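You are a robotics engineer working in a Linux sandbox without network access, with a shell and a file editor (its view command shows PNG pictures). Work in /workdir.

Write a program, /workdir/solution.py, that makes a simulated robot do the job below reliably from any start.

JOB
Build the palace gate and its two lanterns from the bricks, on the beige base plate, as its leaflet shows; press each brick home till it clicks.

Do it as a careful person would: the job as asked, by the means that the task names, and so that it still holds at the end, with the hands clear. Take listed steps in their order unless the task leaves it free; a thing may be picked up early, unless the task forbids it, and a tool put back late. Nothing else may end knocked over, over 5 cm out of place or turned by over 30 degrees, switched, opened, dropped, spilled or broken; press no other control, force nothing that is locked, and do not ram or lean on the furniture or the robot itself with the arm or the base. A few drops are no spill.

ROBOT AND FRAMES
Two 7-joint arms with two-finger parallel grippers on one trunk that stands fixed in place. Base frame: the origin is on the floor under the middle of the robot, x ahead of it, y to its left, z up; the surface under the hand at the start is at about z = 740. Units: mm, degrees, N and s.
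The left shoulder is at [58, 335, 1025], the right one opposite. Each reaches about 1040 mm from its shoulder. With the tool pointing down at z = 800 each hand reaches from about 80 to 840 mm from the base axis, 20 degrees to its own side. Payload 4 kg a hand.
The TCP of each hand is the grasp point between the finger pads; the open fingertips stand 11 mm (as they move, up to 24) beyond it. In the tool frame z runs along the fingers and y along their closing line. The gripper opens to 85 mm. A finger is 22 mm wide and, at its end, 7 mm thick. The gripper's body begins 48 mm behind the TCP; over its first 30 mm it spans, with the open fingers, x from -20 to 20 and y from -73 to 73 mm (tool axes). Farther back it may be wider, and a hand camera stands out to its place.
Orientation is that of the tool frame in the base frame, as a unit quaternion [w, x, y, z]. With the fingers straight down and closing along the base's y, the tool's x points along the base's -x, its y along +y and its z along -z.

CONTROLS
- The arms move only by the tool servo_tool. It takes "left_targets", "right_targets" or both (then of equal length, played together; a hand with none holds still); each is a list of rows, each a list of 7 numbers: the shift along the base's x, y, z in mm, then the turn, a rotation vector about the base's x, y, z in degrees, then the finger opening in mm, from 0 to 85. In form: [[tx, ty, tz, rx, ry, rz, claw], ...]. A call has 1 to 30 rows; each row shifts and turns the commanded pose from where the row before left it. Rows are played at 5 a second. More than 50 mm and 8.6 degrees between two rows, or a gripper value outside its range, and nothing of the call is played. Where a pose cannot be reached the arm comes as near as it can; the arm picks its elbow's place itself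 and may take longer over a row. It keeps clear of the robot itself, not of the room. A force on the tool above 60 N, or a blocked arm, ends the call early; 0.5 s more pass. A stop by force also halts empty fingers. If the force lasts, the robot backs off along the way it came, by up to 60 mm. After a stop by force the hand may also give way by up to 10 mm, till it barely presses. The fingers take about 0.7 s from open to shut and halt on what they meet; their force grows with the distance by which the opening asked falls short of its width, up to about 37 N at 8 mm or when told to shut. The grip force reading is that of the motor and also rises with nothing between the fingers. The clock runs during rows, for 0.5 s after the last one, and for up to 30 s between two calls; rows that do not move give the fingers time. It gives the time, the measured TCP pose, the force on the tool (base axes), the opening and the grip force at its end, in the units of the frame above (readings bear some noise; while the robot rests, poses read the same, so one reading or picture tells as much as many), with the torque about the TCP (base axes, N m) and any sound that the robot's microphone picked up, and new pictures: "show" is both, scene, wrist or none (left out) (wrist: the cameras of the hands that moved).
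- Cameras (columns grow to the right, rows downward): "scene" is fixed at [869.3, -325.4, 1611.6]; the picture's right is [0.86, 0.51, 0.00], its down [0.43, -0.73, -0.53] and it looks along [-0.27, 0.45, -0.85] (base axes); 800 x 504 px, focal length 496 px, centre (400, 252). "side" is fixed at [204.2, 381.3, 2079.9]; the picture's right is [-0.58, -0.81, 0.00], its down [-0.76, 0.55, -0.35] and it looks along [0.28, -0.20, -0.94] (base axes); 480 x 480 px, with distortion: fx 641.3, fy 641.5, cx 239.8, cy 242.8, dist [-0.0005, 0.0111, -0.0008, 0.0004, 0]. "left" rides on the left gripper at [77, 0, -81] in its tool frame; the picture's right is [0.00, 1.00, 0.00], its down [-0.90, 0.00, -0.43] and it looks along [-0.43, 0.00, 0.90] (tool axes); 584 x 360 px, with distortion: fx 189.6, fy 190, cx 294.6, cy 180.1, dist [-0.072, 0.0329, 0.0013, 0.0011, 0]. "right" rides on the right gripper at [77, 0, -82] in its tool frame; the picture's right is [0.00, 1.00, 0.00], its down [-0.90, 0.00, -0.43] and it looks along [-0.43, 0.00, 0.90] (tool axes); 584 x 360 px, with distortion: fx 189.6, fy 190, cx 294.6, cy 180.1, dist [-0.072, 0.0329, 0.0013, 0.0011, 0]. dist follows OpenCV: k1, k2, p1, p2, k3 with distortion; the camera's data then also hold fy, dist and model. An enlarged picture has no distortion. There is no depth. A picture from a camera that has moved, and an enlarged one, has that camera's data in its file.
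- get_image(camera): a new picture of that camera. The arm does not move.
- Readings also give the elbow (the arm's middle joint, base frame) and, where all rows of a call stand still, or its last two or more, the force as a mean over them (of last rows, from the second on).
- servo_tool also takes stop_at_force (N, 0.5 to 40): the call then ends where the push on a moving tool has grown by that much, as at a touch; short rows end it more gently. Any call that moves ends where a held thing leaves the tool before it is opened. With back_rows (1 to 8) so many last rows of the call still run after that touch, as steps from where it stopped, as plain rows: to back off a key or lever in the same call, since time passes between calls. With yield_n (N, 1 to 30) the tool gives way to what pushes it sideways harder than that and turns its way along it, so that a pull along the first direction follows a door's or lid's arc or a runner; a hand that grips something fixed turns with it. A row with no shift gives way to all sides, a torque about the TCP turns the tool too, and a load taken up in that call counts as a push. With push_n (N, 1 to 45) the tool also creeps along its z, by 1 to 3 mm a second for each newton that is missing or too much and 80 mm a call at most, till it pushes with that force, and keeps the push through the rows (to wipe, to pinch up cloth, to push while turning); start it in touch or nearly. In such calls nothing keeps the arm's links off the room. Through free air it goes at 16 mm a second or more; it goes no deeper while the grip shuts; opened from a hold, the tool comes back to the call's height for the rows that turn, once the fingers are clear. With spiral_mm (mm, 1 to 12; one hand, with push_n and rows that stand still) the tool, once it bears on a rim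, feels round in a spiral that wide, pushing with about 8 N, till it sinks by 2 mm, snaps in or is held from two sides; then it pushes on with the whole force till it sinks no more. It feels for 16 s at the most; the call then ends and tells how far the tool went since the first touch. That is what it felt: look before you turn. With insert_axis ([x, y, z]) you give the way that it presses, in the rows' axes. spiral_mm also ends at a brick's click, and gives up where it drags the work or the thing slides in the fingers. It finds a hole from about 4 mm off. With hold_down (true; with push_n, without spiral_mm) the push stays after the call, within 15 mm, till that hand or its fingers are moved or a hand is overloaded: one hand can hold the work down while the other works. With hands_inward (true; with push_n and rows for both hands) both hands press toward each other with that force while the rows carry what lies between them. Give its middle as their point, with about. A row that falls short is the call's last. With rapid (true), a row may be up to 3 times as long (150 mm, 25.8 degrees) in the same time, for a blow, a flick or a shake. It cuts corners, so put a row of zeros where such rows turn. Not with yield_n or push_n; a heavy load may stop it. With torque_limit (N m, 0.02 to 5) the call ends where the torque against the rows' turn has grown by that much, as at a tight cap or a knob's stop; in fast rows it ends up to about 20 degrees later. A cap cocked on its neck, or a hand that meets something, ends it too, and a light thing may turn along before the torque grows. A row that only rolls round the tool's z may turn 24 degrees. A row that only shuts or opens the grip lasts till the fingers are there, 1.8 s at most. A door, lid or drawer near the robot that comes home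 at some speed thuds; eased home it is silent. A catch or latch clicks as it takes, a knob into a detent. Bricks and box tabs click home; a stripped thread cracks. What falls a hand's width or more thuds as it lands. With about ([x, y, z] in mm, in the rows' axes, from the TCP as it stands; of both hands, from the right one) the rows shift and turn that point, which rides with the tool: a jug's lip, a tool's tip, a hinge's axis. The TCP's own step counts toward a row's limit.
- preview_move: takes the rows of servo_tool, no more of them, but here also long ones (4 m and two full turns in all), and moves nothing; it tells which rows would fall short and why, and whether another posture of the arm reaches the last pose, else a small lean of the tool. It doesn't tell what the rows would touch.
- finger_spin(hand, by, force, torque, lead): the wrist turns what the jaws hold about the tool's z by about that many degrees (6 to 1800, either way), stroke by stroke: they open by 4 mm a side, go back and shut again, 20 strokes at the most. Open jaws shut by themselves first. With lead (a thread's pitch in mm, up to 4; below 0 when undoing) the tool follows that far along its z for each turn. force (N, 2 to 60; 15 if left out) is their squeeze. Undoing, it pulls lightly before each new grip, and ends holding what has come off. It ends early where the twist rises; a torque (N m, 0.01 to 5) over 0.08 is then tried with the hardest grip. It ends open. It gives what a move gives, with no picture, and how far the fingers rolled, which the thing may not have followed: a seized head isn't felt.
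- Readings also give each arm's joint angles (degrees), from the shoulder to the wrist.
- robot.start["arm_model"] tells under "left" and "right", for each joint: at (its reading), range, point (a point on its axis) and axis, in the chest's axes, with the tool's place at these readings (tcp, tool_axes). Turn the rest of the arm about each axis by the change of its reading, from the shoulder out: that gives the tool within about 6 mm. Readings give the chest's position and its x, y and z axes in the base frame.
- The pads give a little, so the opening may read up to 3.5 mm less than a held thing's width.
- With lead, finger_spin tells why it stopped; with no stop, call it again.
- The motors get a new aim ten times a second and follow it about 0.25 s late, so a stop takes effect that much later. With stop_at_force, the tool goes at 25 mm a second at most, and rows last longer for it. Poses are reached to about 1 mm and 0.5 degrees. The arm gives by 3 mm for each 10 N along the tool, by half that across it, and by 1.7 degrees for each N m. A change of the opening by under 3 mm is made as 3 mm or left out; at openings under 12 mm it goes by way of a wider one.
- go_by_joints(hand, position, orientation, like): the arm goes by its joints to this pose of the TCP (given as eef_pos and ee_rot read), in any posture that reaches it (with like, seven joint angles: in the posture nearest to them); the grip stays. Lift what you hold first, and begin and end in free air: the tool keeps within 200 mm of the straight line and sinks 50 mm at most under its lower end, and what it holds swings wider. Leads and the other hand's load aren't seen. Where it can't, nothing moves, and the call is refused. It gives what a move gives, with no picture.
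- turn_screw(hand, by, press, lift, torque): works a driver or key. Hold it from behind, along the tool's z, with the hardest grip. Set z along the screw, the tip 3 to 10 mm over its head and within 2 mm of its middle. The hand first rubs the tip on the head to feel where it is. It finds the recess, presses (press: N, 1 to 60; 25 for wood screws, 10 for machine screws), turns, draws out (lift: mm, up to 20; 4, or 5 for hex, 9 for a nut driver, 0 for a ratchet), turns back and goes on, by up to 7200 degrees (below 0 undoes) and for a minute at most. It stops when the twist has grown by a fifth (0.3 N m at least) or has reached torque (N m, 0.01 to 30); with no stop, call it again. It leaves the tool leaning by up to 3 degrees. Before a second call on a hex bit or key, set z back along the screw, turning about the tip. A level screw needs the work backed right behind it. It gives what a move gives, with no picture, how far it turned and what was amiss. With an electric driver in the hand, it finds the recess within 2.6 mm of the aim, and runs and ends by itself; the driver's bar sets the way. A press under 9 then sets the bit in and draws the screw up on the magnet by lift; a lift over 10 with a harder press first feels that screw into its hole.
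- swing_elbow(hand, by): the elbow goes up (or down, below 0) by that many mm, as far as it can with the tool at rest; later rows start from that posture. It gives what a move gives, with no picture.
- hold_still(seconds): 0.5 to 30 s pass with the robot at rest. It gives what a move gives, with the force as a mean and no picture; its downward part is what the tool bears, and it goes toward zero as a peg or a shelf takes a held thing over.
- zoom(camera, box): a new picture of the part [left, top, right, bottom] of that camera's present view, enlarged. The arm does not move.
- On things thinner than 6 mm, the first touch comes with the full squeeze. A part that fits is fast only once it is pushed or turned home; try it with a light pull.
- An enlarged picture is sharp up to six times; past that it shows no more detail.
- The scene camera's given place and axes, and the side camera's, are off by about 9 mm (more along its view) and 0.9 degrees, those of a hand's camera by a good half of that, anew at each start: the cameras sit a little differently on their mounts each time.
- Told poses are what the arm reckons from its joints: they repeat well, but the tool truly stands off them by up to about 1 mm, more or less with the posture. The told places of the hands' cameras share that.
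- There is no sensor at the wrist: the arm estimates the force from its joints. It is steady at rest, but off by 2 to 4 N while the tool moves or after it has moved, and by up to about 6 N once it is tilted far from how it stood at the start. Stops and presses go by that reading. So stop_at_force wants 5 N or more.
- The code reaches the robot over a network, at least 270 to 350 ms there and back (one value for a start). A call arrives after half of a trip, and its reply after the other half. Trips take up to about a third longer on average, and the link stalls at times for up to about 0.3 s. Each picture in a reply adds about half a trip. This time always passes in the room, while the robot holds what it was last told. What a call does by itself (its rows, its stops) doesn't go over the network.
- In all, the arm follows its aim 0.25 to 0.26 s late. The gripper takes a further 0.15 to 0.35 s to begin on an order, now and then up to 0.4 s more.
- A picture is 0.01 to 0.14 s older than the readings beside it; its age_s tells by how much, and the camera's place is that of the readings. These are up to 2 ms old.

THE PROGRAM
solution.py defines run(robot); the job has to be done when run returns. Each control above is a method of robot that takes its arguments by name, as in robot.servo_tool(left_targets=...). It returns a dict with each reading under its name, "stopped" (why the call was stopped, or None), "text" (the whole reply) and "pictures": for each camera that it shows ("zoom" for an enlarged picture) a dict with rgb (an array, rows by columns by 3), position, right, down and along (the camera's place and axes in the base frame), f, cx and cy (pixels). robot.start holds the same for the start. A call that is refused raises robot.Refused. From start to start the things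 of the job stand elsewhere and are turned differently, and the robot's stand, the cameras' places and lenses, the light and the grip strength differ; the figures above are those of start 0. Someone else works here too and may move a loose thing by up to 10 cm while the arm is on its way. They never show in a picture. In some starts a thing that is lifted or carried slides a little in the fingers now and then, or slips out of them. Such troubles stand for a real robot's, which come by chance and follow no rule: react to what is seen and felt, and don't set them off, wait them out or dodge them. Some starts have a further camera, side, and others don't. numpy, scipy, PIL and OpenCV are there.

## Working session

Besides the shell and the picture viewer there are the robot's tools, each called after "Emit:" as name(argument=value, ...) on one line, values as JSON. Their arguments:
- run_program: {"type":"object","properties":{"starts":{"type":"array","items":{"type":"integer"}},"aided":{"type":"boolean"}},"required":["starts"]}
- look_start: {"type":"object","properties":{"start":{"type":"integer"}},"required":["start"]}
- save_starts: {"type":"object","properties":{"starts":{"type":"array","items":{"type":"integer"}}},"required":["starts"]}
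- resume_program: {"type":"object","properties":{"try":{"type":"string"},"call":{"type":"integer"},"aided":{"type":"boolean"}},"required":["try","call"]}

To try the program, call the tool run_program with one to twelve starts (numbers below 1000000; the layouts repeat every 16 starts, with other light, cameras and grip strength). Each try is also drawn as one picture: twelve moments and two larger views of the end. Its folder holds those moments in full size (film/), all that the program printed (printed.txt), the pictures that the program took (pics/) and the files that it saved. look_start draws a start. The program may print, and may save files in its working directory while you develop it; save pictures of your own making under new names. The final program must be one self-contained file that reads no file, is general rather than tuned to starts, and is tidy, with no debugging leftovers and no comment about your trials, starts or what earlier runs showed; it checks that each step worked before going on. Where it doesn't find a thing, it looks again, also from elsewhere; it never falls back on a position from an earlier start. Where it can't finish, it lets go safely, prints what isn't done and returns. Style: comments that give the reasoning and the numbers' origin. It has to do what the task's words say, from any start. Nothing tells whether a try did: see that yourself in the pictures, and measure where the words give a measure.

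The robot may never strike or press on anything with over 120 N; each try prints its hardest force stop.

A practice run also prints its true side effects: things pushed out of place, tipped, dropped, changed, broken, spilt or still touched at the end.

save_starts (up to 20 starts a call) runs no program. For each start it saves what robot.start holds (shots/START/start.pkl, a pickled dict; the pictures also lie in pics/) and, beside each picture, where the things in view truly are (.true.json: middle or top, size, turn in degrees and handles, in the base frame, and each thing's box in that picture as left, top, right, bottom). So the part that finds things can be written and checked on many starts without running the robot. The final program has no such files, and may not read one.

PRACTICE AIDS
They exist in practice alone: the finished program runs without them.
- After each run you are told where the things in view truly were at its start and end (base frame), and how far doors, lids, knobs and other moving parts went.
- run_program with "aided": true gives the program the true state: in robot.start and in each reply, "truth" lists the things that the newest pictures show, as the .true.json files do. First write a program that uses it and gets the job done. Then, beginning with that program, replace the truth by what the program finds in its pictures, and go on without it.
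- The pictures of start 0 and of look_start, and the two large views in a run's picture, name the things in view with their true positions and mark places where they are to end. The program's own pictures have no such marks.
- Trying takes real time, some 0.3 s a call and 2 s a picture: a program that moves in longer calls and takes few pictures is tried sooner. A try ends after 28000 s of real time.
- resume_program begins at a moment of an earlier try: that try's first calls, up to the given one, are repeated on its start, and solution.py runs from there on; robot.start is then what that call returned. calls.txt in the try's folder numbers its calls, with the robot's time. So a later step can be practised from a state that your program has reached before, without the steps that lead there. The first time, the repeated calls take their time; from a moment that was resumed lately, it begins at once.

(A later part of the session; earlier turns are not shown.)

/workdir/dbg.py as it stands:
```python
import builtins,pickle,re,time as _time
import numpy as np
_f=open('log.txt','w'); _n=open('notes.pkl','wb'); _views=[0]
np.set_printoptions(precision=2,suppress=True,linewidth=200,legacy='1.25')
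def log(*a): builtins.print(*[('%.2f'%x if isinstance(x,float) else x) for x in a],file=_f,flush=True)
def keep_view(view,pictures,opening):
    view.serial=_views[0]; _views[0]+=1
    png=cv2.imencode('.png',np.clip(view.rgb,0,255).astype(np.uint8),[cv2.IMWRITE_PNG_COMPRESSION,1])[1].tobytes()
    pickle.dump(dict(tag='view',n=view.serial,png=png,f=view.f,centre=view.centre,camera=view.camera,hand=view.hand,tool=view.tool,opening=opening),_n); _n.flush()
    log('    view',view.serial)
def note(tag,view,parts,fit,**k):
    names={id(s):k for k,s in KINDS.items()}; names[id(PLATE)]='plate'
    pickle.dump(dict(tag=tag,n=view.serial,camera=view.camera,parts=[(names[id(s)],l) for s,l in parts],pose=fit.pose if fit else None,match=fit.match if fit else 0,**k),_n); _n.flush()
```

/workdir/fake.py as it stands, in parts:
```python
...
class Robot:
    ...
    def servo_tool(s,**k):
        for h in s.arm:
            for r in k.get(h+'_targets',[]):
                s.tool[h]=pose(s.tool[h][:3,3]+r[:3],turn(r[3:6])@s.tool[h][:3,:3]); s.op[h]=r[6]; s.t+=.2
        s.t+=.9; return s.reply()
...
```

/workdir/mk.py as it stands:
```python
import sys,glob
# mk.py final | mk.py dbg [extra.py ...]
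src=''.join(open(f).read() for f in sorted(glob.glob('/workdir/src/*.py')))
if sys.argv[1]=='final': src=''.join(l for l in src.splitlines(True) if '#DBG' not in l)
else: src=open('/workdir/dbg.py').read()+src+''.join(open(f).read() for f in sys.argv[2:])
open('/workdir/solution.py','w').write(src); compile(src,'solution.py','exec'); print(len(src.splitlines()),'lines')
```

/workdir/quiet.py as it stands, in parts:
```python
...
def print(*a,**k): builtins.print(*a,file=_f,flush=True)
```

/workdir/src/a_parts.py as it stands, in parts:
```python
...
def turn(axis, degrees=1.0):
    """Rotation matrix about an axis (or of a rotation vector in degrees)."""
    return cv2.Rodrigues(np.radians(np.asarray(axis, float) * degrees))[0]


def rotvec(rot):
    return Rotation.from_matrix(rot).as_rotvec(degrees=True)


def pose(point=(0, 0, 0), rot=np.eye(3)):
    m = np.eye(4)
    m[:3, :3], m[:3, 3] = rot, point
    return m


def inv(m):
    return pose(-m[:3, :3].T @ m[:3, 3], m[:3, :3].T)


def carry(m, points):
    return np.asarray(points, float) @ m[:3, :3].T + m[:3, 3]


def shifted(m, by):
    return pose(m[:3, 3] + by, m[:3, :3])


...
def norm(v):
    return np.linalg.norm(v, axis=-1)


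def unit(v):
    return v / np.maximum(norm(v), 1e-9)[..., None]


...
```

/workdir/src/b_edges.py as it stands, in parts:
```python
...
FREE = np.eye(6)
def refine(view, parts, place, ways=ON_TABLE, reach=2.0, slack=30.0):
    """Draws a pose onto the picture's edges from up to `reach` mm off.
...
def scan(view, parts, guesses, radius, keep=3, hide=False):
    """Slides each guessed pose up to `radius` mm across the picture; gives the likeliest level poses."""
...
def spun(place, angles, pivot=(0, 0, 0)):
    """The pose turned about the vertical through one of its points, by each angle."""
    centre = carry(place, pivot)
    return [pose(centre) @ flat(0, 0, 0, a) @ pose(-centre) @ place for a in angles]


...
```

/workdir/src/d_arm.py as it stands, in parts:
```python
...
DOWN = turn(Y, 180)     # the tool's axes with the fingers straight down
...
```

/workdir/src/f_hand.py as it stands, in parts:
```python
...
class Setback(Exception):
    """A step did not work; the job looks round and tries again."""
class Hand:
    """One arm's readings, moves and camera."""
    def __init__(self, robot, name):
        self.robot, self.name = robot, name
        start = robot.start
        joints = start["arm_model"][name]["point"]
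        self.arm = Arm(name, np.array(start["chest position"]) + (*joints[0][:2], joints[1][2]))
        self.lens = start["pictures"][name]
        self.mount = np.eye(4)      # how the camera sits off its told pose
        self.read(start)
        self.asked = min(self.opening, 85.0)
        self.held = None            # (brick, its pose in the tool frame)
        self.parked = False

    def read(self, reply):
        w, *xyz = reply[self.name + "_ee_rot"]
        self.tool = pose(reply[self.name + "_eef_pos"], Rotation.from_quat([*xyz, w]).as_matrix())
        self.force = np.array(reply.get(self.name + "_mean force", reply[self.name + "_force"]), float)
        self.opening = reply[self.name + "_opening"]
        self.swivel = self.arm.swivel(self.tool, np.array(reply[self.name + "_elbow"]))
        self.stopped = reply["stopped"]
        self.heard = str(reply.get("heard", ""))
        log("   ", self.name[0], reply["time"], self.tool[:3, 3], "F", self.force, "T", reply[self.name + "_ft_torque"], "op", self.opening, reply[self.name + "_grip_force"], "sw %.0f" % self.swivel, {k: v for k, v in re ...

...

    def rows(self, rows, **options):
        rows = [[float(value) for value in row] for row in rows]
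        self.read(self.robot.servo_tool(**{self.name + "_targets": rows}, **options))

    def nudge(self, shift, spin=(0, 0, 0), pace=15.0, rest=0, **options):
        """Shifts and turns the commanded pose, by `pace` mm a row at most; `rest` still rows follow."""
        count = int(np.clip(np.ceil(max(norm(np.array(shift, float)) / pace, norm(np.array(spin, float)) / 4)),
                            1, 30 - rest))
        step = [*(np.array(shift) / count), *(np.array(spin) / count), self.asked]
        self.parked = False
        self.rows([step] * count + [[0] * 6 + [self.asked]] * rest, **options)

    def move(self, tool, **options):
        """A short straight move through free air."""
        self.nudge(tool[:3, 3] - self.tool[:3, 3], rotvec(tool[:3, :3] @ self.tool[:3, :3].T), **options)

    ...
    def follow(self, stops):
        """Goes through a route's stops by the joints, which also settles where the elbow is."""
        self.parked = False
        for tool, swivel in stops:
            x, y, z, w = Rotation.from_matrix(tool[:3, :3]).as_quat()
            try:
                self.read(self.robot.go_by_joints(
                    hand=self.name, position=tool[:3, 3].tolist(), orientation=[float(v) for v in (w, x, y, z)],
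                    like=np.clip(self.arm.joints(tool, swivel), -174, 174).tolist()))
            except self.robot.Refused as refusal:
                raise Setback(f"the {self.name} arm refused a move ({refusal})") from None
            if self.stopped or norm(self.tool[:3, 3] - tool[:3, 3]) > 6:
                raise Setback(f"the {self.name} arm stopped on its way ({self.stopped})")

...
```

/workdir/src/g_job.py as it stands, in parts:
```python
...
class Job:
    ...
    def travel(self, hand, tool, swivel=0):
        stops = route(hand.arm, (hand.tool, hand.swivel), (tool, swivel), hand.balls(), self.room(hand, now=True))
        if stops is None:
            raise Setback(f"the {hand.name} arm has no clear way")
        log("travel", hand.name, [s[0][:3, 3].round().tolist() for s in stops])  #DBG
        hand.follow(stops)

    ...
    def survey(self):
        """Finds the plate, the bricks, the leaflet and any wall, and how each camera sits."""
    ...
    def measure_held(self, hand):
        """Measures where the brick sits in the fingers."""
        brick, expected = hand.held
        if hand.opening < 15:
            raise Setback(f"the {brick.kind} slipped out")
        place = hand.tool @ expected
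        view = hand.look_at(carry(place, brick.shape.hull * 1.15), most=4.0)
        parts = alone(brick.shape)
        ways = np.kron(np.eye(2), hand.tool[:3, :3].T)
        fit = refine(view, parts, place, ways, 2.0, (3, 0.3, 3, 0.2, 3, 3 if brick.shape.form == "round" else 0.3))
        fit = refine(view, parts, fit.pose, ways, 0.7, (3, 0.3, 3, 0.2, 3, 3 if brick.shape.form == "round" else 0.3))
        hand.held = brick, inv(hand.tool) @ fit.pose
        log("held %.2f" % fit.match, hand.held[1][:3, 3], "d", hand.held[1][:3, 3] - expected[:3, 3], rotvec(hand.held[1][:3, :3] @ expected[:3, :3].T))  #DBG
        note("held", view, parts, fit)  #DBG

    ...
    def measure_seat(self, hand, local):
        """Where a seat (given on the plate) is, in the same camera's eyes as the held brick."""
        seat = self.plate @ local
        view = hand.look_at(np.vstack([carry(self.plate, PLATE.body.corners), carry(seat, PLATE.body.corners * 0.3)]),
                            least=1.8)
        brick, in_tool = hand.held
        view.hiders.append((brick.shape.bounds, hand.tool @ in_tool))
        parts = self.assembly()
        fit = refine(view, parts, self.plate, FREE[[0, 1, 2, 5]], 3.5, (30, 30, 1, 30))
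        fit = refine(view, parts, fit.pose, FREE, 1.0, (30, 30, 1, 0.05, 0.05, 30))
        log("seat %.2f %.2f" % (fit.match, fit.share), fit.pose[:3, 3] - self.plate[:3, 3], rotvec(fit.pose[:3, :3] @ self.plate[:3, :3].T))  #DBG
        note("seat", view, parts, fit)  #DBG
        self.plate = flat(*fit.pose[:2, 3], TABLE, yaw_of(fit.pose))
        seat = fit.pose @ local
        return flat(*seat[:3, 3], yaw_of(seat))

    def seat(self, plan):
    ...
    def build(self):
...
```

View /workdir/v/t.png

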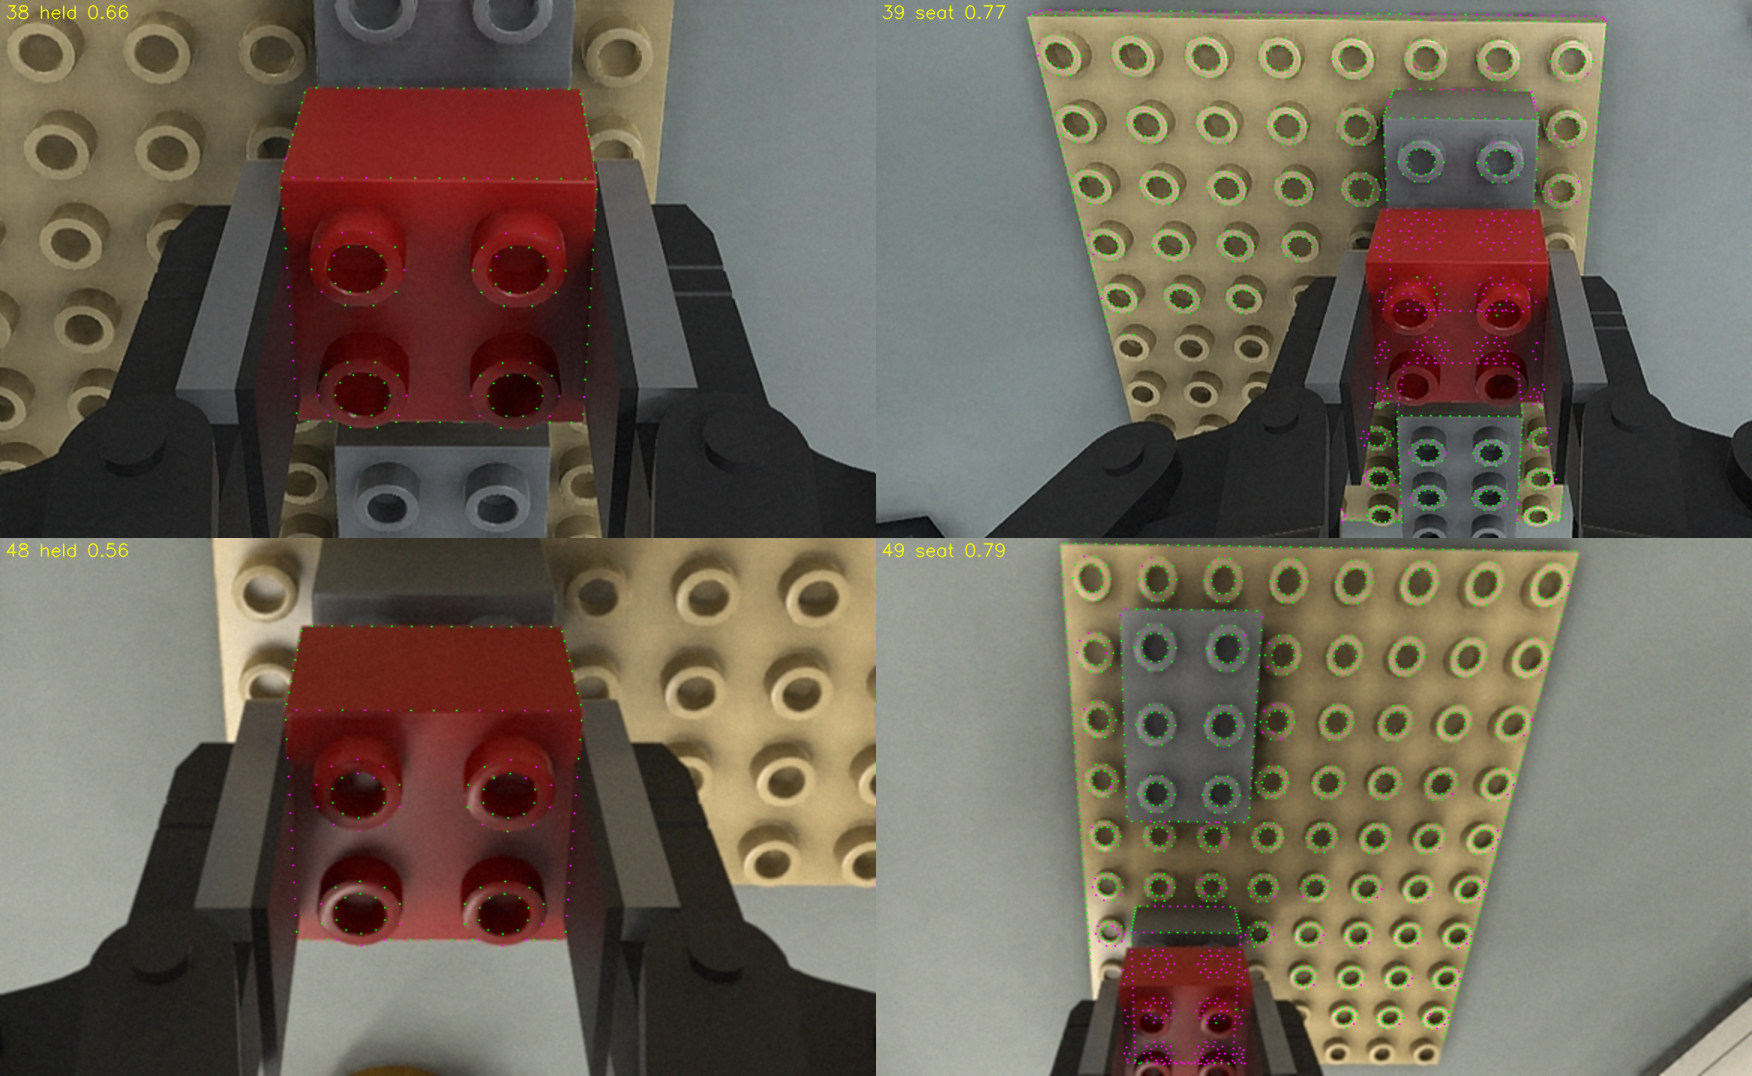

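```bash
cd /workdir && grep -E "^TRY|^   P|RESULT" runs/012_start10/log.txt | tail -32 | cut -c1-110; echo;  grep -E "^TRY|^   P|RESULT" runs/012_start6/log.txt | tail -32 | cut -c1-110
```

```text
   P [0.1  0.92 3.34] [-0.3  -0.02  0.06] F [-4.04  0.31 14.41] 
   P [0.27 0.91 3.25] [-0.4  -0.07  0.01] F [-5.19  0.42 17.56] 
   P [0.58 0.84 3.05] [-0.4  -0.07  0.01] F [-7.01  0.6  22.14] 
   P [0.8  0.82 3.05] [-0.4  -0.07  0.01] F [-8.26  0.73 25.44] 
RESULT 2 red 2x2 [0 1 0] 1.20 no F 25 rel [0.8  0.82 3.05]
TRY 2 red 2x2 [0 1 0] 0.60 at [-0.4   0.44  6.49] f0 [-0.13  0.5   0.3 ]
   P [-0.51  0.82  3.49] [-0.1  -0.07 -0.01] F [ 0.19 -0.32  1.84] 
   P [-0.5   0.88  3.49] [-0.15  0.03 -0.01] F [-1.28 -0.16  6.  ] 
   P [-0.39  0.77  3.49] [-0.25 -0.03 -0.01] F [-2.52 -0.1   9.19] 
   P [-0.18  0.84  3.39] [-0.35 -0.08 -0.16] F [-4.3   0.07 13.87] 
   P [0.11 0.69 3.39] [-0.51 -0.04 -0.16] F [-5.36  0.16 17.01] 
   P [0.21 0.8  3.29] [-0.45 -0.14 -0.17] F [-4.98  0.4  19.67] 
   P [0.41 0.71 3.19] [-0.61 -0.09 -0.16] F [-6.77  0.56 24.32] 
RESULT 2 red 2x2 [0 1 0] 0.60 no F 24 rel [0.41 0.71 3.19]
TRY 2 red 2x2 [0 1 0] 0 at [-0.46  0.16  5.98] f0 [-0.41  0.9  -0.22]
   P [0.33 0.11 3.28] [-0.35 -0.21  0.24] F [-0.46 -0.66  3.51] 
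   P [0.28 0.08 3.28] [-0.4  -0.11  0.24] F [-1.47 -0.53  7.33] 
   P [0.34 0.17 3.18] [-0.4  -0.11  0.24] F [-2.61 -0.44 10.5 ] 
   P [0.5  0.15 3.18] [-0.5  -0.16  0.24] F [-4.46 -0.29 15.24] 
   P [0.61 0.05 3.18] [-0.6  -0.22  0.24] F [-4.11 -0.06 17.8 ] 
   P [0.75 0.08 3.18] [-0.6  -0.22  0.24] F [-5.31  0.05 21.26] 
   P [ 0.95 -0.02  3.09] [-0.76 -0.18  0.24] F [-6.9   0.24 25.68] 
RESULT 2 red 2x2 [0 1 0] 0 no F 26 rel [ 0.95 -0.02  3.09]
TRY 2 red 2x2 [0 1 0] 0 at [-0.45 -0.11  6.83] f0 [-0.52 -0.47 -0.13]
   P [-0.33  0.1   2.93] [ 0.02 -0.04  0.01] F [0.51 0.39 3.72] 
   P [-0.33  0.1   2.93] [ 0.02 -0.04  0.01] F [-0.73  0.43  7.56] 
   P [-0.17  0.08  2.93] [-0.08 -0.09 -0.09] F [-1.9   0.48 10.72] 
   P [0.06 0.12 2.84] [-0.13  0.01 -0.09] F [-3.59  0.55 15.27] 
   P [ 0.2  -0.03  2.84] [-0.33 -0.1  -0.09] F [-3.11  0.72 17.98] 
   P [ 0.33 -0.    2.84] [-0.33 -0.1  -0.09] F [-4.3   0.8  21.09] 
   P [0.6  0.42 3.04] [-0.33 -0.1  -0.09] F [-6.18  0.92 25.82] 
RESULT 2 red 2x2 [0 1 0] 0 no F 26 rel [0.6  0.42 3.04]

   P [1.08 1.34 3.72] [ 0.08 -0.04 -0.06] F [-5.69 -0.26 23.81] 
   P [1.3  1.4  3.72] [ 0.08 -0.04 -0.06] F [-6.66 -0.3  26.86] 
RESULT 2 red 2x2 [0 1 0] 1.20 no F 27 rel [1.3  1.4  3.72]
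TRY 2 red 2x2 [0 1 0] 0.60 at [ 0.93 -0.28  7.15] f0 [-0.26  0.09  1.18]
   P [1.22 0.57 4.15] [-0.22  0.17  0.28] F [-0.4   0.13  1.87] 
   P [1.3  0.64 4.15] [-0.22  0.17  0.38] F [-1.45  0.01  5.56] 
   P [1.42 0.67 4.15] [-0.11  0.21  0.39] F [-3.04 -0.16 10.1 ] 
   P [1.53 0.61 4.15] [-0.07  0.1   0.39] F [-2.95  0.11 12.72] 
   P [1.66 0.65 4.05] [0.03 0.14 0.39] F [-3.95  0.04 15.77] 
   P [1.94 0.63 4.05] [0.03 0.14 0.39] F [-5.5  -0.13 20.34] 
   P [2.1  0.9  4.25] [0.03 0.14 0.39] F [-6.07 -1.01 23.22] 
   P [2.44 0.98 4.14] [0.14 0.18 0.39] F [-7.02 -1.22 26.28] 
RESULT 2 red 2x2 [0 1 0] 0.60 no F 26 rel [2.44 0.98 4.14]
TRY 2 red 2x2 [0 1 0] 0 at [ 0.74 -0.25  6.61] f0 [-0.06 -1.02  0.81]
   P [0.96 0.06 3.71] [0.03 0.23 0.19] F [ 0.02 -0.01  1.08] 
   P [0.96 0.06 3.61] [0.03 0.23 0.3 ] F [-1.31 -0.18  5.21] 
   P [1.06 0.14 3.61] [0.24 0.31 0.31] F [-2.43 -0.28  8.33] 
   P [1.18 0.09 3.61] [0.28 0.2  0.31] F [-2.78  0.07 12.32] 
   P [1.3  0.12 3.61] [0.39 0.24 0.31] F [-3.96 -0.02 15.42] 
   P [1.58 0.1  3.51] [0.38 0.24 0.46] F [-5.49 -0.14 19.66] 
   P [1.87 0.41 3.31] [0.49 0.28 0.46] F [-6.65 -0.21 23.21] 
   P [2.29 0.37 3.21] [0.49 0.28 0.46] F [-7.67 -0.27 26.31] 
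RESULT 2 red 2x2 [0 1 0] 0 no F 26 rel [2.29 0.37 3.21]
TRY 2 red 2x2 [0 1 0] 0 at [-0.43  0.13  6.89] f0 [-1.18 -0.13  0.47]
   P [ 0.45 -0.41  4.29] [-0.19 -0.21 -0.37] F [-0.21 -0.32  2.38] 
   P [ 0.43 -0.36  4.29] [-0.09 -0.17 -0.22] F [-1.78 -0.5   7.4 ] 
   P [ 0.55 -0.32  4.19] [ 0.02 -0.13 -0.22] F [-2.95 -0.63 10.53] 
   P [ 0.65 -0.3   4.19] [-0.09 -0.17 -0.22] F [-3.51 -1.59 13.5 ] 
   P [ 0.88 -0.18  4.19] [ 0.24 -0.05 -0.21] F [-5.14 -1.89 18.01] 
   P [ 1.14 -0.16  4.09] [ 0.34 -0.01 -0.1 ] F [-6.35 -2.   21.04] 
   P [ 1.41 -0.09  3.99] [ 0.38 -0.12 -0.1 ] F [-6.46 -1.75 24.76] 
RESULT 2 red 2x2 [0 1 0] 0 no F 25 rel [ 1.41 -0.09  3.99]
```

```bash
cd /workdir
head -c 600 shots/0/*scene*.true.json; echo; cat > exp_hyst.py <<'E'

def run(robot):
    job=Job(robot); hand=job.hands[0]
    job.travel(hand,pose((580,60,900),turn(Z,30)@DOWN))
    p0=hand.tool.copy(); cmd=np.zeros(3)
    def step(d,n=1,rest=1):
        nonlocal cmd
        cmd=cmd+np.array(d)
        hand.rows([[*(np.array(d)/n),0,0,0,hand.asked]]*n+[[0]*6+[hand.asked]]*rest)
        log('H',cmd,hand.tool[:3,3]-p0[:3,3]-cmd,rotvec(hand.tool[:3,:3]@p0[:3,:3].T),hand.force)
    for ax in (X,Y,Z):
        for s in (1,-1):
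            for i in range(7): step(ax*s*0.4)
    log('H descents')
    for k in range(3):
        step(Z*8,2); step(-Z*4,2); step(-Z*4,2)
    log('H long rest')
    step(X*2,1,0); step(X*0,1,0); step(X*0,1,10); step(X*0,1,25)
    step(Y*2,1,0); step(X*0,1,0); step(X*0,1,10); step(X*0,1,25)
    log('H dither')
    for k in range(4):
        cmd=cmd+(.5,.5,0)
        hand.rows([[*d,0,0,0,hand.asked] for d in [(2.5,2.5,2),(-3.5,-3.5,-3.5),(2.6,2.6,2.6),(-1.8,-1.8,-1.8),(1.1,1.1,1.1),(-.6,-.6,-.6),(.2,.2,.2)]])
        log('H',cmd,hand.tool[:3,3]-p0[:3,3]-cmd,rotvec(hand.tool[:3,:3]@p0[:3,:3].T),hand.force)
E
python3 mk.py dbg exp_hyst.py
```

```text
1505 lineshead: cannot open 'shots/0/*scene*.true.json' for reading: No such file or directory
```

Emit:
run_program(starts=[6])

```text
start 6: the program ran to its end; ended at 105 s after 64 calls; force stops 0; side effects: none; picture: runs/013_start6/film.png
truly, at the start (base frame, mm): beige base plate middle [542.0, 28.0, 745.0], turned 139.0 degrees; grey two-by-three brick middle [690.0, -337.0, 752.0], turned 62.0 degrees; grey two-by-three brick middle [788.0, 144.0, 752.0], turned -48.0 degrees; red two-by-two brick middle [520.0, -188.0, 752.0], turned -78.0 degrees; red two-by-two brick middle [610.0, -171.0, 752.0], turned -100.0 degrees; teal two-by-six brick middle [586.0, 413.0, 752.0], turned 110.0 degrees; black two-by-three sloped brick middle [428.0, -261.0, 752.0], turned -57.0 degrees; yellow two-by-two brick middle [663.0, -110.0, 752.0], turned -125.0 degrees; black two-by-three sloped brick middle [433.0, 414.0, 752.0], turned 44.0 degrees; red two-by-two brick middle [443.0, 177.0, 752.0], turned 100.0 degrees; red two-by-two brick middle [608.0, -291.0, 752.0], turned -91.0 degrees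; teal two-by-four brick middle [668.0, 353.0, 752.0], turned -96.0 degrees; black two-by-three sloped brick middle [720.0, 87.0, 752.0], turned -95.0 degrees; black two-by-three sloped brick middle [567.0, 221.0, 752.0], turned -118.0 degrees; yellow round brick middle [497.0, -325.0, 752.0], turned -37.0 degrees; white round brick middle [800.0, 331.0, 752.0], turned 30.0 degrees
truly, at the end (base frame, mm): beige base plate middle [542.0, 28.0, 745.0], turned 139.0 degrees; grey two-by-three brick middle [690.0, -337.0, 752.0], turned 62.0 degrees; grey two-by-three brick middle [788.0, 144.0, 752.0], turned -48.0 degrees; red two-by-two brick middle [520.0, -188.0, 752.0], turned -78.0 degrees; red two-by-two brick middle [610.0, -171.0, 752.0], turned -100.0 degrees; teal two-by-six brick middle [586.0, 413.0, 752.0], turned 110.0 degrees; black two-by-three sloped brick middle [428.0, -261.0, 752.0], turned -57.0 degrees; yellow two-by-two brick middle [663.0, -110.0, 752.0], turned -125.0 degrees; black two-by-three sloped brick middle [433.0, 414.0, 752.0], turned 44.0 degrees; red two-by-two brick middle [443.0, 177.0, 752.0], turned 100.0 degrees; red two-by-two brick middle [608.0, -291.0, 752.0], turned -91.0 degrees; teal two-by-four brick middle [668.0, 353.0, 752.0], turned -96.0 degrees; black two-by-three sloped brick middle [720.0, 87.0, 752.0], turned -95.0 degrees; black two-by-three sloped brick middle [567.0, 221.0, 752.0], turned -118.0 degrees; yellow round brick middle [497.0, -325.0, 752.0], turned -37.0 degrees; white round brick middle [800.0, 331.0, 752.0], turned 30.0 degrees
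```

```bash
cd /workdir && grep -E "^H" runs/013_start6/log.txt | cut -c1-110
```

```text
H [0.4 0.  0. ] [-0.4  0.1  0. ] [-0.11 -0.03 -0.  ] [-0.5 -0.4  1.7]
H [0.8 0.  0. ] [ 0.4 -0.2 -0.2] [-0.11 -0.03 -0.  ] [-0.6 -0.3  2.2]
H [1.2 0.  0. ] [ 0.  -0.2 -0.1] [-0.11 -0.03 -0.  ] [-0.6 -0.3  2.3]
H [1.6 0.  0. ] [-0.4 -0.2 -0.1] [-0.11 -0.03 -0.  ] [-0.6 -0.3  2.3]
H [2. 0. 0.] [ 0.3  0.5 -0.2] [-0.11 -0.03 -0.  ] [0.  0.3 2. ]
H [2.4 0.  0. ] [-0.1  0.5 -0.1] [-0.11 -0.03 -0.  ] [0.  0.4 2.1]
H [2.8 0.  0. ] [-0.5  0.5 -0.1] [-0.11 -0.03 -0.  ] [0.1 0.3 2.1]
H [2.4 0.  0. ] [-0.1  0.5 -0.1] [-0.11 -0.03 -0.  ] [0.1 0.3 2.1]
H [2. 0. 0.] [ 0.3  0.5 -0.1] [-0.11 -0.03 -0.  ] [0.  0.3 2.2]
H [1.6 0.  0. ] [0.2 0.4 0. ] [-0.11 -0.03 -0.  ] [0.2 0.4 1.7]
H [1.2 0.  0. ] [ 0.6  0.4 -0.4] [-0.11 -0.03 -0.  ] [0.2 0.3 1.7]
H [0.8 0.  0. ] [-0.1 -0.4  0.1] [-0.11 -0.03 -0.  ] [0.4 0.9 1.5]
H [0.4 0.  0. ] [ 0.3 -0.4 -0.1] [-0.11 -0.03 -0.  ] [0.4 0.8 1.6]
H [0. 0. 0.] [-0.5  0.2 -0.1] [-0.11 -0.03 -0.  ] [0.4 1.5 1.7]
H [0.  0.4 0. ] [-0.4 -0.2 -0.2] [-0.11 -0.03 -0.  ] [0.4 1.4 1.7]
H [0.  0.8 0. ] [-0.1  0.4 -0.1] [-0.11 -0.03 -0.  ] [0.4 1.1 1.7]
H [0.  1.2 0. ] [-0.1  0.  -0.2] [-0.11 -0.03 -0.  ] [0.5 1.1 1.7]
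H [0.  1.6 0. ] [ 0.1  0.3 -0.3] [-0.11 -0.03 -0.  ] [0.4 1.4 1.8]
H [0. 2. 0.] [ 0.2 -0.2 -0.2] [-0.11 -0.03 -0.  ] [0.3 1.5 1.8]
H [0.  2.4 0. ] [ 0.2 -0.6 -0.2] [-0.11 -0.03 -0.  ] [0.3 1.4 1.8]
H [0.  2.8 0. ] [ 0.4  0.1 -0.2] [-0.11 -0.03 -0.  ] [0.2 0.9 1.3]
H [0.  2.4 0. ] [ 0.4  0.5 -0.2] [-0.11 -0.03 -0.  ] [0.2 1.  1.3]
H [0. 2. 0.] [ 0.1 -0.1 -0.2] [-0.11 -0.03 -0.  ] [-0.1  0.7  0.8]
H [0.  1.6 0. ] [ 0.1  0.3 -0.1] [-0.11 -0.03 -0.  ] [-0.1  0.7  0.9]
H [0.  1.2 0. ] [-0.1 -0.2  0. ] [-0.11 -0.03 -0.  ] [0.  0.7 0.5]
H [0.  0.8 0. ] [-0.1  0.2  0. ] [-0.11 -0.03 -0.  ] [0.  0.6 0.5]
H [0.  0.4 0. ] [-0.1  0.7  0. ] [-0.11 -0.03 -0.  ] [0.  0.8 0.4]
H [0. 0. 0.] [-0.1 -0.  -0.3] [-0.11 -0.03 -0.  ] [ 0.2  0.7 -0.3]
H [0.  0.  0.4] [-0.1 -0.  -0.7] [-0.11 -0.03 -0.  ] [ 0.2  0.7 -0.2]
H [0.  0.  0.8] [-0.2  0.1  0.3] [-0.11 -0.03 -0.  ] [ 0.1  0.2 -0.6]
H [0.  0.  1.2] [-0.3  0.1 -0.2] [-0.11 -0.03 -0.  ] [ 0.1  0.3 -0.6]
H [0.  0.  1.6] [-0.3  0.1 -0.6] [-0.11 -0.03 -0.  ] [ 0.2  0.3 -0.7]
H [0. 0. 2.] [-0.5  0.3  0.2] [-0.11 -0.03 -0.  ] [ 0.4  0.  -0.5]
H [0.  0.  2.4] [-0.5  0.3 -0.4] [-0.11 -0.03 -0.  ] [ 0.5  0.  -0.4]
H [0.  0.  2.8] [-0.1  0.2  0.1] [-0.11 -0.03 -0.  ] [ 0.5 -0.3  0.3]
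H [0.  0.  2.4] [-0.2  0.2 -0.6] [-0.11 -0.03 -0.  ] [ 0.1 -0.3  0.6]
H [0. 0. 2.] [-0.2  0.1  0. ] [-0.11 -0.03 -0.  ] [ 0.2 -0.3  0.6]
H [0.  0.  1.6] [-0.2  0.3 -0.7] [-0.11 -0.03 -0.  ] [-0.2 -0.2  0.9]
H [0.  0.  1.2] [-0.2  0.2 -0.2] [-0.11 -0.03 -0.  ] [-0.2 -0.2  0.9]
H [0.  0.  0.8] [-0.2  0.3  0.1] [-0.11 -0.03 -0.  ] [-0.1 -0.2  0.9]
H [0.  0.  0.4] [-0.4  0.2 -0.4] [-0.11 -0.03 -0.  ] [-0.1 -0.2  1.3]
H [0. 0. 0.] [-0.4  0.2  0.2] [-0.11 -0.03 -0.  ] [-0.2 -0.2  1.4]
H descents
H [0. 0. 8.] [0.2 0.2 0.1] [-0.11 -0.03 -0.  ] [-0.1  0.3  1.2]
H [0. 0. 4.] [-0.   0.4 -0.3] [-0.11 -0.03 -0.  ] [1.6 1.6 2.5]
H [0. 0. 0.] [ 0.2  0.3 -0.5] [-0.11 -0.03 -0.  ] [1.5 1.2 2.3]
H [0. 0. 8.] [ 0.3  0.4 -0.5] [-0.11 -0.03 -0.  ] [0.6 1.2 1.4]
H [0. 0. 4.] [ 0.5  0.2 -0.7] [-0.11 -0.03 -0.  ] [-0.5 -0.1  0.7]
H [0. 0. 0.] [ 0.1  0.5 -0.2] [-0.11 -0.03 -0.  ] [-1.2 -0.5  0.6]
H [0. 0. 8.] [-0.2  0.3 -0.3] [-0.11 -0.03 -0.  ] [-1.3 -0.5  1.5]
H [0. 0. 4.] [ 0.5  0.2 -0.3] [-0.11 -0.03 -0.  ] [-1.  -1.   0.9]
H [0. 0. 0.] [-0.1  0.4 -0.1] [-0.11 -0.03 -0.  ] [-1.4 -0.7  0.5]
H long rest
H [2. 0. 0.] [-0.2  0.1 -0.2] [-0.11 -0.03 -0.  ] [-1.3  0.2  1.2]
H [2. 0. 0.] [-0.3  0.1  0. ] [-0.11 -0.03 -0.  ] [-1.36  0.26  1.16]
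H [2. 0. 0.] [-0.3  0.1  0. ] [-0.11 -0.03 -0.  ] [-1.34  0.27  1.16]
H [2. 0. 0.] [-0.3  0.1  0. ] [-0.11 -0.03 -0.  ] [-1.27  0.26  1.19]
H [2. 2. 0.] [ 0.5 -0.1  0. ] [-0.11 -0.03 -0.  ] [-0.9  0.5  0.8]
H [2. 2. 0.] [ 0.5 -0.2  0. ] [-0.11 -0.03 -0.  ] [-0.86  0.5   0.82]
H [2. 2. 0.] [ 0.5 -0.2  0. ] [-0.11 -0.03 -0.  ] [-0.88  0.5   0.83]
H [2. 2. 0.] [ 0.5 -0.2  0. ] [-0.11 -0.03 -0.  ] [-0.89  0.49  0.86]
H dither
H [2.5 2.5 0. ] [-0.2  0.4 -0.4] [-0.11 -0.03 -0.  ] [-0.6  0.7  0.8]
H [3. 3. 0.] [ 0.4  0.2 -0.2] [-0.11 -0.03 -0.  ] [0.2 0.4 0.5]
H [3.5 3.5 0. ] [0.  0.3 0. ] [-0.11 -0.03 -0.  ] [0.6 0.6 1.9]
H [4. 4. 0.] [-0.5  0.1  0. ] [-0.11 -0.03 -0.  ] [-0.8 -0.7  1.3]
```

```bash
cd /workdir
python3 - <<'E'
import re
p='src/f_hand.py'; s=open(p).read()
s=s.replace('''        self.read(start)
        self.asked''','''        self.read(start)
        self.aim = self.tool        # where the commanded pose puts the tool in free air
        self.asked''')
s=s.replace('''    def rows(self, rows, **options):
        rows = [[float(value) for value in row] for row in rows]
        self.read(self.robot.servo_tool(**{self.name + "_targets": rows}, **options))
''','''    def rows(self, rows, touching=False, **options):
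        rows = [[float(value) for value in row] for row in rows]
        self.read(self.robot.servo_tool(**{self.name + "_targets": rows}, **options))
        for row in rows:
            self.aim = pose(self.aim[:3, 3] + row[:3], turn(row[3:6]) @ self.aim[:3, :3])
        # Each move ends about 0.3 mm off its aim at random, so a reading only draws the aim part of the way.
        miss = (self.tool - self.aim)[:3, 3]
        if self.stopped or not touching:
            share = 1.0 if self.stopped or norm(miss) > 2 else 0.3
            self.aim = pose(self.aim[:3, 3] + share * miss,
                            turn(rotvec(self.tool[:3, :3] @ self.aim[:3, :3].T), share) @ self.aim[:3, :3])
''')
s=s.replace("self.nudge(tool[:3, 3] - self.tool[:3, 3], rotvec(tool[:3, :3] @ self.tool[:3, :3].T), **options)","self.nudge((tool - self.aim)[:3, 3], rotvec(tool[:3, :3] @ self.aim[:3, :3].T), **options)")
s=s.replace('''            if self.stopped or norm(self.tool[:3, 3] - tool[:3, 3]) > 6:''','''            self.aim = self.tool
            if self.stopped or norm(self.tool[:3, 3] - tool[:3, 3]) > 6:''')
s=s.replace('''if not k.startswith(("left_", "right_", "chest",''','''if not k.startswith(("left", "right", "chest",''')
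open(p,'w').write(s)
p='src/g_job.py'; s=open(p).read()
a=s.index("        fit = refine(view, parts, place, ways, 2.0, (3, 0.3"); b=s.index("        hand.held = brick, inv(hand.tool) @ fit.pose")
s=s[:a]+'''        slack = (3, 0.3, 3, 0.2, 3, 3 if brick.shape.form == "round" else 0.3)
        middle = carry(place, brick.shape.middle)
        guesses = [pose(middle + hand.tool[:3, 2] * deeper, turn(hand.tool[:3, 1], pitch)) @ pose(-middle) @ place
                   for deeper in (-4, 0, 4) for pitch in (-8, -4, 0, 4, 8)]
        fits = []
        for guess in [place] + scan(view, parts, guesses, 9, 3, True):
            guess = shifted(guess, -hand.tool[:3, 1] * ((guess - place)[:3, 3] @ hand.tool[:3, 1]))
            fits.append(refine(view, parts, refine(view, parts, guess, ways, 2.0, slack).pose, ways, 0.7, slack))
        fit = max(fits, key=lambda fit: fit.evidence)
'''+s[b:]
s=s.replace('''        fit = refine(view, parts, self.plate, FREE[[0, 1, 2, 5]], 3.5, (30, 30, 1, 30))
''','''        guess = scan(view, parts, spun(self.plate, (-2, -1, 0, 1, 2)), 7, 1, True)[0]
        fit = refine(view, parts, guess, FREE[[0, 1, 2, 5]], 2.0, (30, 30, 1, 30))
''')
open(p,'w').write(s)
E
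cat > exp_probe.py <<'E'

def press(self,hand,local,seat):
    brick,in_tool=hand.held
    R=seat[:3,:3]; true=seat@inv(in_tool)
    def rel(): 
        r=inv(seat)@hand.tool@in_tool; return r[:3,3],rotvec(r[:3,:3])
    hand.move(shifted(true,Z*7),rest=2); f0=hand.force.copy()
    def probe(d,depth=0.5):
        up=(true[2,3]+7)-hand.aim[2,3]; side=(shifted(true,R@np.array([*d,0]))-hand.aim)[:3,3]*(1,1,0)
        rows=[Z*up,0*Z,side,0*Z,-Z*2,-Z*(5-depth)/2,-Z*(5-depth)/2,0*Z,0*Z]
        hand.rows([[*r,0,0,0,hand.asked] for r in rows],touching=True)
        p,r=rel(); log('PROBE',self.built,brick.kind,np.array(d),p,r,(hand.force-f0)@R); return p
    g=np.arange(-2,3)*0.9 if self.built<4 else np.arange(-1,2)*0.9
    pts=[(x,y) for x in g for y in g]
    res=np.array([probe(d) for d in pts])
    for k in range(3):
        low=res[res[:,2]<res[:,2].min()+0.3]; d=low[:,:2].mean(0)
        p=probe(d); clicked=False
        self.measure_held(hand); self.measure_seat(hand,local); hand.held=brick,in_tool; log('CONTACT',self.built,brick.kind,p)
        out=unit((hand.tool[:3,3]-hand.arm.shoulder)*(1,1,0))
        for i in range(14):
            hand.nudge(-Z*2.5-out*0.3,pace=1.5,rest=2,touching=True)
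            log('   P',*rel(),'F',(hand.force-f0)@R,hand.heard)
            if 'click' in hand.heard: clicked=True; break
            if hand.force[2]-f0[2]>40 or hand.stopped: break
        log('RESULT',self.built,brick.kind,clicked,'F %.0f'%(hand.force[2]-f0[2]),rel()[0])
        if clicked:
            hand.move(hand.tool,rest=2,touching=True); log('   U',*rel(),'F',(hand.force-f0)@R)
            self.measure_held(hand); s2=self.measure_seat(hand,local); r=inv(s2)@hand.tool@hand.held[1]; log('HOME',self.built,brick.kind,r[:3,3],rotvec(r[:3,:3]))
            return
        hand.move(shifted(true,Z*7),pace=5,rest=2)
        self.measure_held(hand); brick,in_tool=hand.held; seat=self.measure_seat(hand,local); true=seat@inv(in_tool)
        res=np.array([probe(d) for d in pts])
    raise Setback('no click')
Job.press=press
def run(robot):
    job=Job(robot)
    try:
        job.survey(); job.build()
    except Setback as e: log('SETBACK',e); print('SETBACK',job.built,e)
E
python3 mk.py dbg exp_probe.py
```

```text
1539 lines
```

Emit:
run_program(starts=[6,10,3])

```text
start 6: the program ran to its end; ended at 485 s after 214 calls; force stops 0; side effects: palace is still touched; palace is still touched; picture: runs/014_start6/film.png
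truly, at the start (base frame, mm): beige base plate middle [542.0, 28.0, 745.0], turned 139.0 degrees; grey two-by-three brick middle [690.0, -337.0, 752.0], turned 62.0 degrees; grey two-by-three brick middle [788.0, 144.0, 752.0], turned -48.0 degrees; red two-by-two brick middle [520.0, -188.0, 752.0], turned -78.0 degrees; red two-by-two brick middle [610.0, -171.0, 752.0], turned -100.0 degrees; teal two-by-six brick middle [586.0, 413.0, 752.0], turned 110.0 degrees; black two-by-three sloped brick middle [428.0, -261.0, 752.0], turned -57.0 degrees; yellow two-by-two brick middle [663.0, -110.0, 752.0], turned -125.0 degrees; black two-by-three sloped brick middle [433.0, 414.0, 752.0], turned 44.0 degrees; red two-by-two brick middle [443.0, 177.0, 752.0], turned 100.0 degrees; red two-by-two brick middle [608.0, -291.0, 752.0], turned -91.0 degrees; teal two-by-four brick middle [668.0, 353.0, 752.0], turned -96.0 degrees; black two-by-three sloped brick middle [720.0, 87.0, 752.0], turned -95.0 degrees; black two-by-three sloped brick middle [567.0, 221.0, 752.0], turned -118.0 degrees; yellow round brick middle [497.0, -325.0, 752.0], turned -37.0 degrees; white round brick middle [800.0, 331.0, 752.0], turned 30.0 degrees
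truly, at the end (base frame, mm): beige base plate middle [537.0, 26.0, 745.0], turned 139.0 degrees; grey two-by-three brick middle [543.0, -24.0, 762.0], turned 140.0 degrees; grey two-by-three brick middle [788.0, 144.0, 752.0], turned -48.0 degrees; red two-by-two brick middle [520.0, -188.0, 752.0], turned -78.0 degrees; red two-by-two brick middle [610.0, -171.0, 752.0], turned -100.0 degrees; teal two-by-six brick middle [586.0, 413.0, 752.0], turned 110.0 degrees; black two-by-three sloped brick middle [428.0, -261.0, 752.0], turned -57.0 degrees; yellow two-by-two brick middle [663.0, -110.0, 752.0], turned -125.0 degrees; black two-by-three sloped brick middle [433.0, 414.0, 752.0], turned 44.0 degrees; red two-by-two brick middle [443.0, 177.0, 752.0], turned 100.0 degrees; red two-by-two brick middle [608.0, -291.0, 752.0], turned -91.0 degrees; teal two-by-four brick middle [668.0, 353.0, 752.0], turned -96.0 degrees; black two-by-three sloped brick middle [720.0, 87.0, 752.0], turned -95.0 degrees; black two-by-three sloped brick middle [567.0, 221.0, 752.0], turned -118.0 degrees; yellow round brick middle [497.0, -325.0, 752.0], turned -37.0 degrees; white round brick middle [800.0, 331.0, 752.0], turned 30.0 degrees
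SETBACK 0 no click

start 10: the program ran to its end; ended at 1038 s after 512 calls; force stops 0; side effects: none; picture: runs/014_start10/film.png
truly, at the start (base frame, mm): beige base plate middle [588.0, -9.0, 745.0], turned -59.0 degrees; grey two-by-three brick middle [505.0, -388.0, 752.0], turned -154.0 degrees; grey two-by-three brick middle [516.0, 144.0, 752.0], turned 95.0 degrees; red two-by-two brick middle [357.0, -103.0, 752.0], turned -72.0 degrees; red two-by-two brick middle [568.0, -186.0, 752.0], turned -93.0 degrees; teal two-by-six brick middle [556.0, 414.0, 752.0], turned 110.0 degrees; black two-by-three sloped brick middle [427.0, -108.0, 752.0], turned 25.0 degrees; yellow two-by-two brick middle [514.0, -290.0, 752.0], turned -105.0 degrees; black two-by-three sloped brick middle [386.0, -17.0, 752.0], turned 119.0 degrees; red two-by-two brick middle [371.0, 273.0, 752.0], turned 97.0 degrees; red two-by-two brick middle [396.0, -296.0, 752.0], turned -102.0 degrees; teal two-by-four brick middle [459.0, 254.0, 752.0], turned -106.0 degrees; black two-by-three sloped brick middle [382.0, 340.0, 752.0], turned -172.0 degrees; black two-by-three sloped brick middle [643.0, 324.0, 752.0], turned -82.0 degrees; yellow round brick middle [636.0, -151.0, 752.0], turned 112.0 degrees; white round brick middle [378.0, 177.0, 752.0], turned 164.0 degrees
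truly, at the end (base frame, mm): beige base plate middle [585.0, -11.0, 745.0], turned -57.0 degrees; grey two-by-three brick middle [536.0, 5.0, 758.0], turned -57.0 degrees; grey two-by-three brick middle [580.0, -62.0, 758.0], turned 123.0 degrees; red two-by-two brick middle [540.0, -1.0, 777.0], turned -147.0 degrees; red two-by-two brick middle [575.0, -55.0, 777.0], turned -57.0 degrees; teal two-by-six brick middle [558.0, -28.0, 797.0], turned 123.0 degrees; black two-by-three sloped brick middle [347.0, -151.0, 752.0], turned 27.0 degrees; yellow two-by-two brick middle [558.0, -28.0, 816.0], turned -57.0 degrees; black two-by-three sloped brick middle [386.0, -17.0, 752.0], turned 119.0 degrees; red two-by-two brick middle [371.0, 273.0, 752.0], turned 97.0 degrees; red two-by-two brick middle [396.0, -296.0, 752.0], turned -102.0 degrees; teal two-by-four brick middle [459.0, 254.0, 752.0], turned -106.0 degrees; black two-by-three sloped brick middle [382.0, 340.0, 752.0], turned -172.0 degrees; black two-by-three sloped brick middle [643.0, 324.0, 752.0], turned -82.0 degrees; yellow round brick middle [636.0, -151.0, 752.0], turned 112.0 degrees; white round brick middle [378.0, 177.0, 752.0], turned 164.0 degrees
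SETBACK 6 the fingers did not close on the black slope

start 3: the program ran to its end; ended at 358 s after 173 calls; force stops 0; side effects: none; picture: runs/014_start3/film.png
truly, at the start (base frame, mm): beige base plate middle [527.0, 78.0, 745.0], turned 103.0 degrees; grey two-by-three brick middle [479.0, -53.0, 752.0], turned 176.0 degrees; grey two-by-three brick middle [782.0, 397.0, 752.0], turned -129.0 degrees; red two-by-two brick middle [412.0, -73.0, 752.0], turned -85.0 degrees; red two-by-two brick middle [557.0, -138.0, 752.0], turned -96.0 degrees; teal two-by-six brick middle [521.0, 416.0, 752.0], turned 74.0 degrees; black two-by-three sloped brick middle [659.0, -78.0, 752.0], turned -178.0 degrees; yellow two-by-two brick middle [461.0, -160.0, 752.0], turned -110.0 degrees; black two-by-three sloped brick middle [444.0, 356.0, 752.0], turned 98.0 degrees; red two-by-two brick middle [389.0, 255.0, 752.0], turned 72.0 degrees; red two-by-two brick middle [590.0, -200.0, 752.0], turned -89.0 degrees; teal two-by-four brick middle [466.0, 280.0, 752.0], turned -77.0 degrees; black two-by-three sloped brick middle [400.0, 162.0, 752.0], turned -64.0 degrees; black two-by-three sloped brick middle [677.0, 298.0, 752.0], turned -93.0 degrees; yellow round brick middle [667.0, 75.0, 752.0], turned -96.0 degrees; white round brick middle [317.0, 352.0, 752.0], turned -30.0 degrees
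truly, at the end (base frame, mm): beige base plate middle [528.0, 78.0, 745.0], turned 103.0 degrees; grey two-by-three brick middle [550.0, 124.0, 758.0], turned -77.0 degrees; grey two-by-three brick middle [568.0, 46.0, 758.0], turned -77.0 degrees; red two-by-two brick middle [525.0, 65.0, 762.0], turned -79.0 degrees; red two-by-two brick middle [557.0, -138.0, 752.0], turned -96.0 degrees; teal two-by-six brick middle [521.0, 416.0, 752.0], turned 74.0 degrees; black two-by-three sloped brick middle [659.0, -78.0, 752.0], turned -178.0 degrees; yellow two-by-two brick middle [461.0, -160.0, 752.0], turned -110.0 degrees; black two-by-three sloped brick middle [444.0, 356.0, 752.0], turned 98.0 degrees; red two-by-two brick middle [389.0, 255.0, 752.0], turned 72.0 degrees; red two-by-two brick middle [590.0, -200.0, 752.0], turned -89.0 degrees; teal two-by-four brick middle [466.0, 280.0, 752.0], turned -77.0 degrees; black two-by-three sloped brick middle [400.0, 162.0, 752.0], turned -64.0 degrees; black two-by-three sloped brick middle [677.0, 298.0, 752.0], turned -93.0 degrees; yellow round brick middle [667.0, 75.0, 752.0], turned -96.0 degrees; white round brick middle [317.0, 352.0, 752.0], turned -30.0 degrees
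SETBACK 2 the left arm stopped on its way (stopped (left hand): the held thing left the tool; the commanded pose is now the measured one)
```

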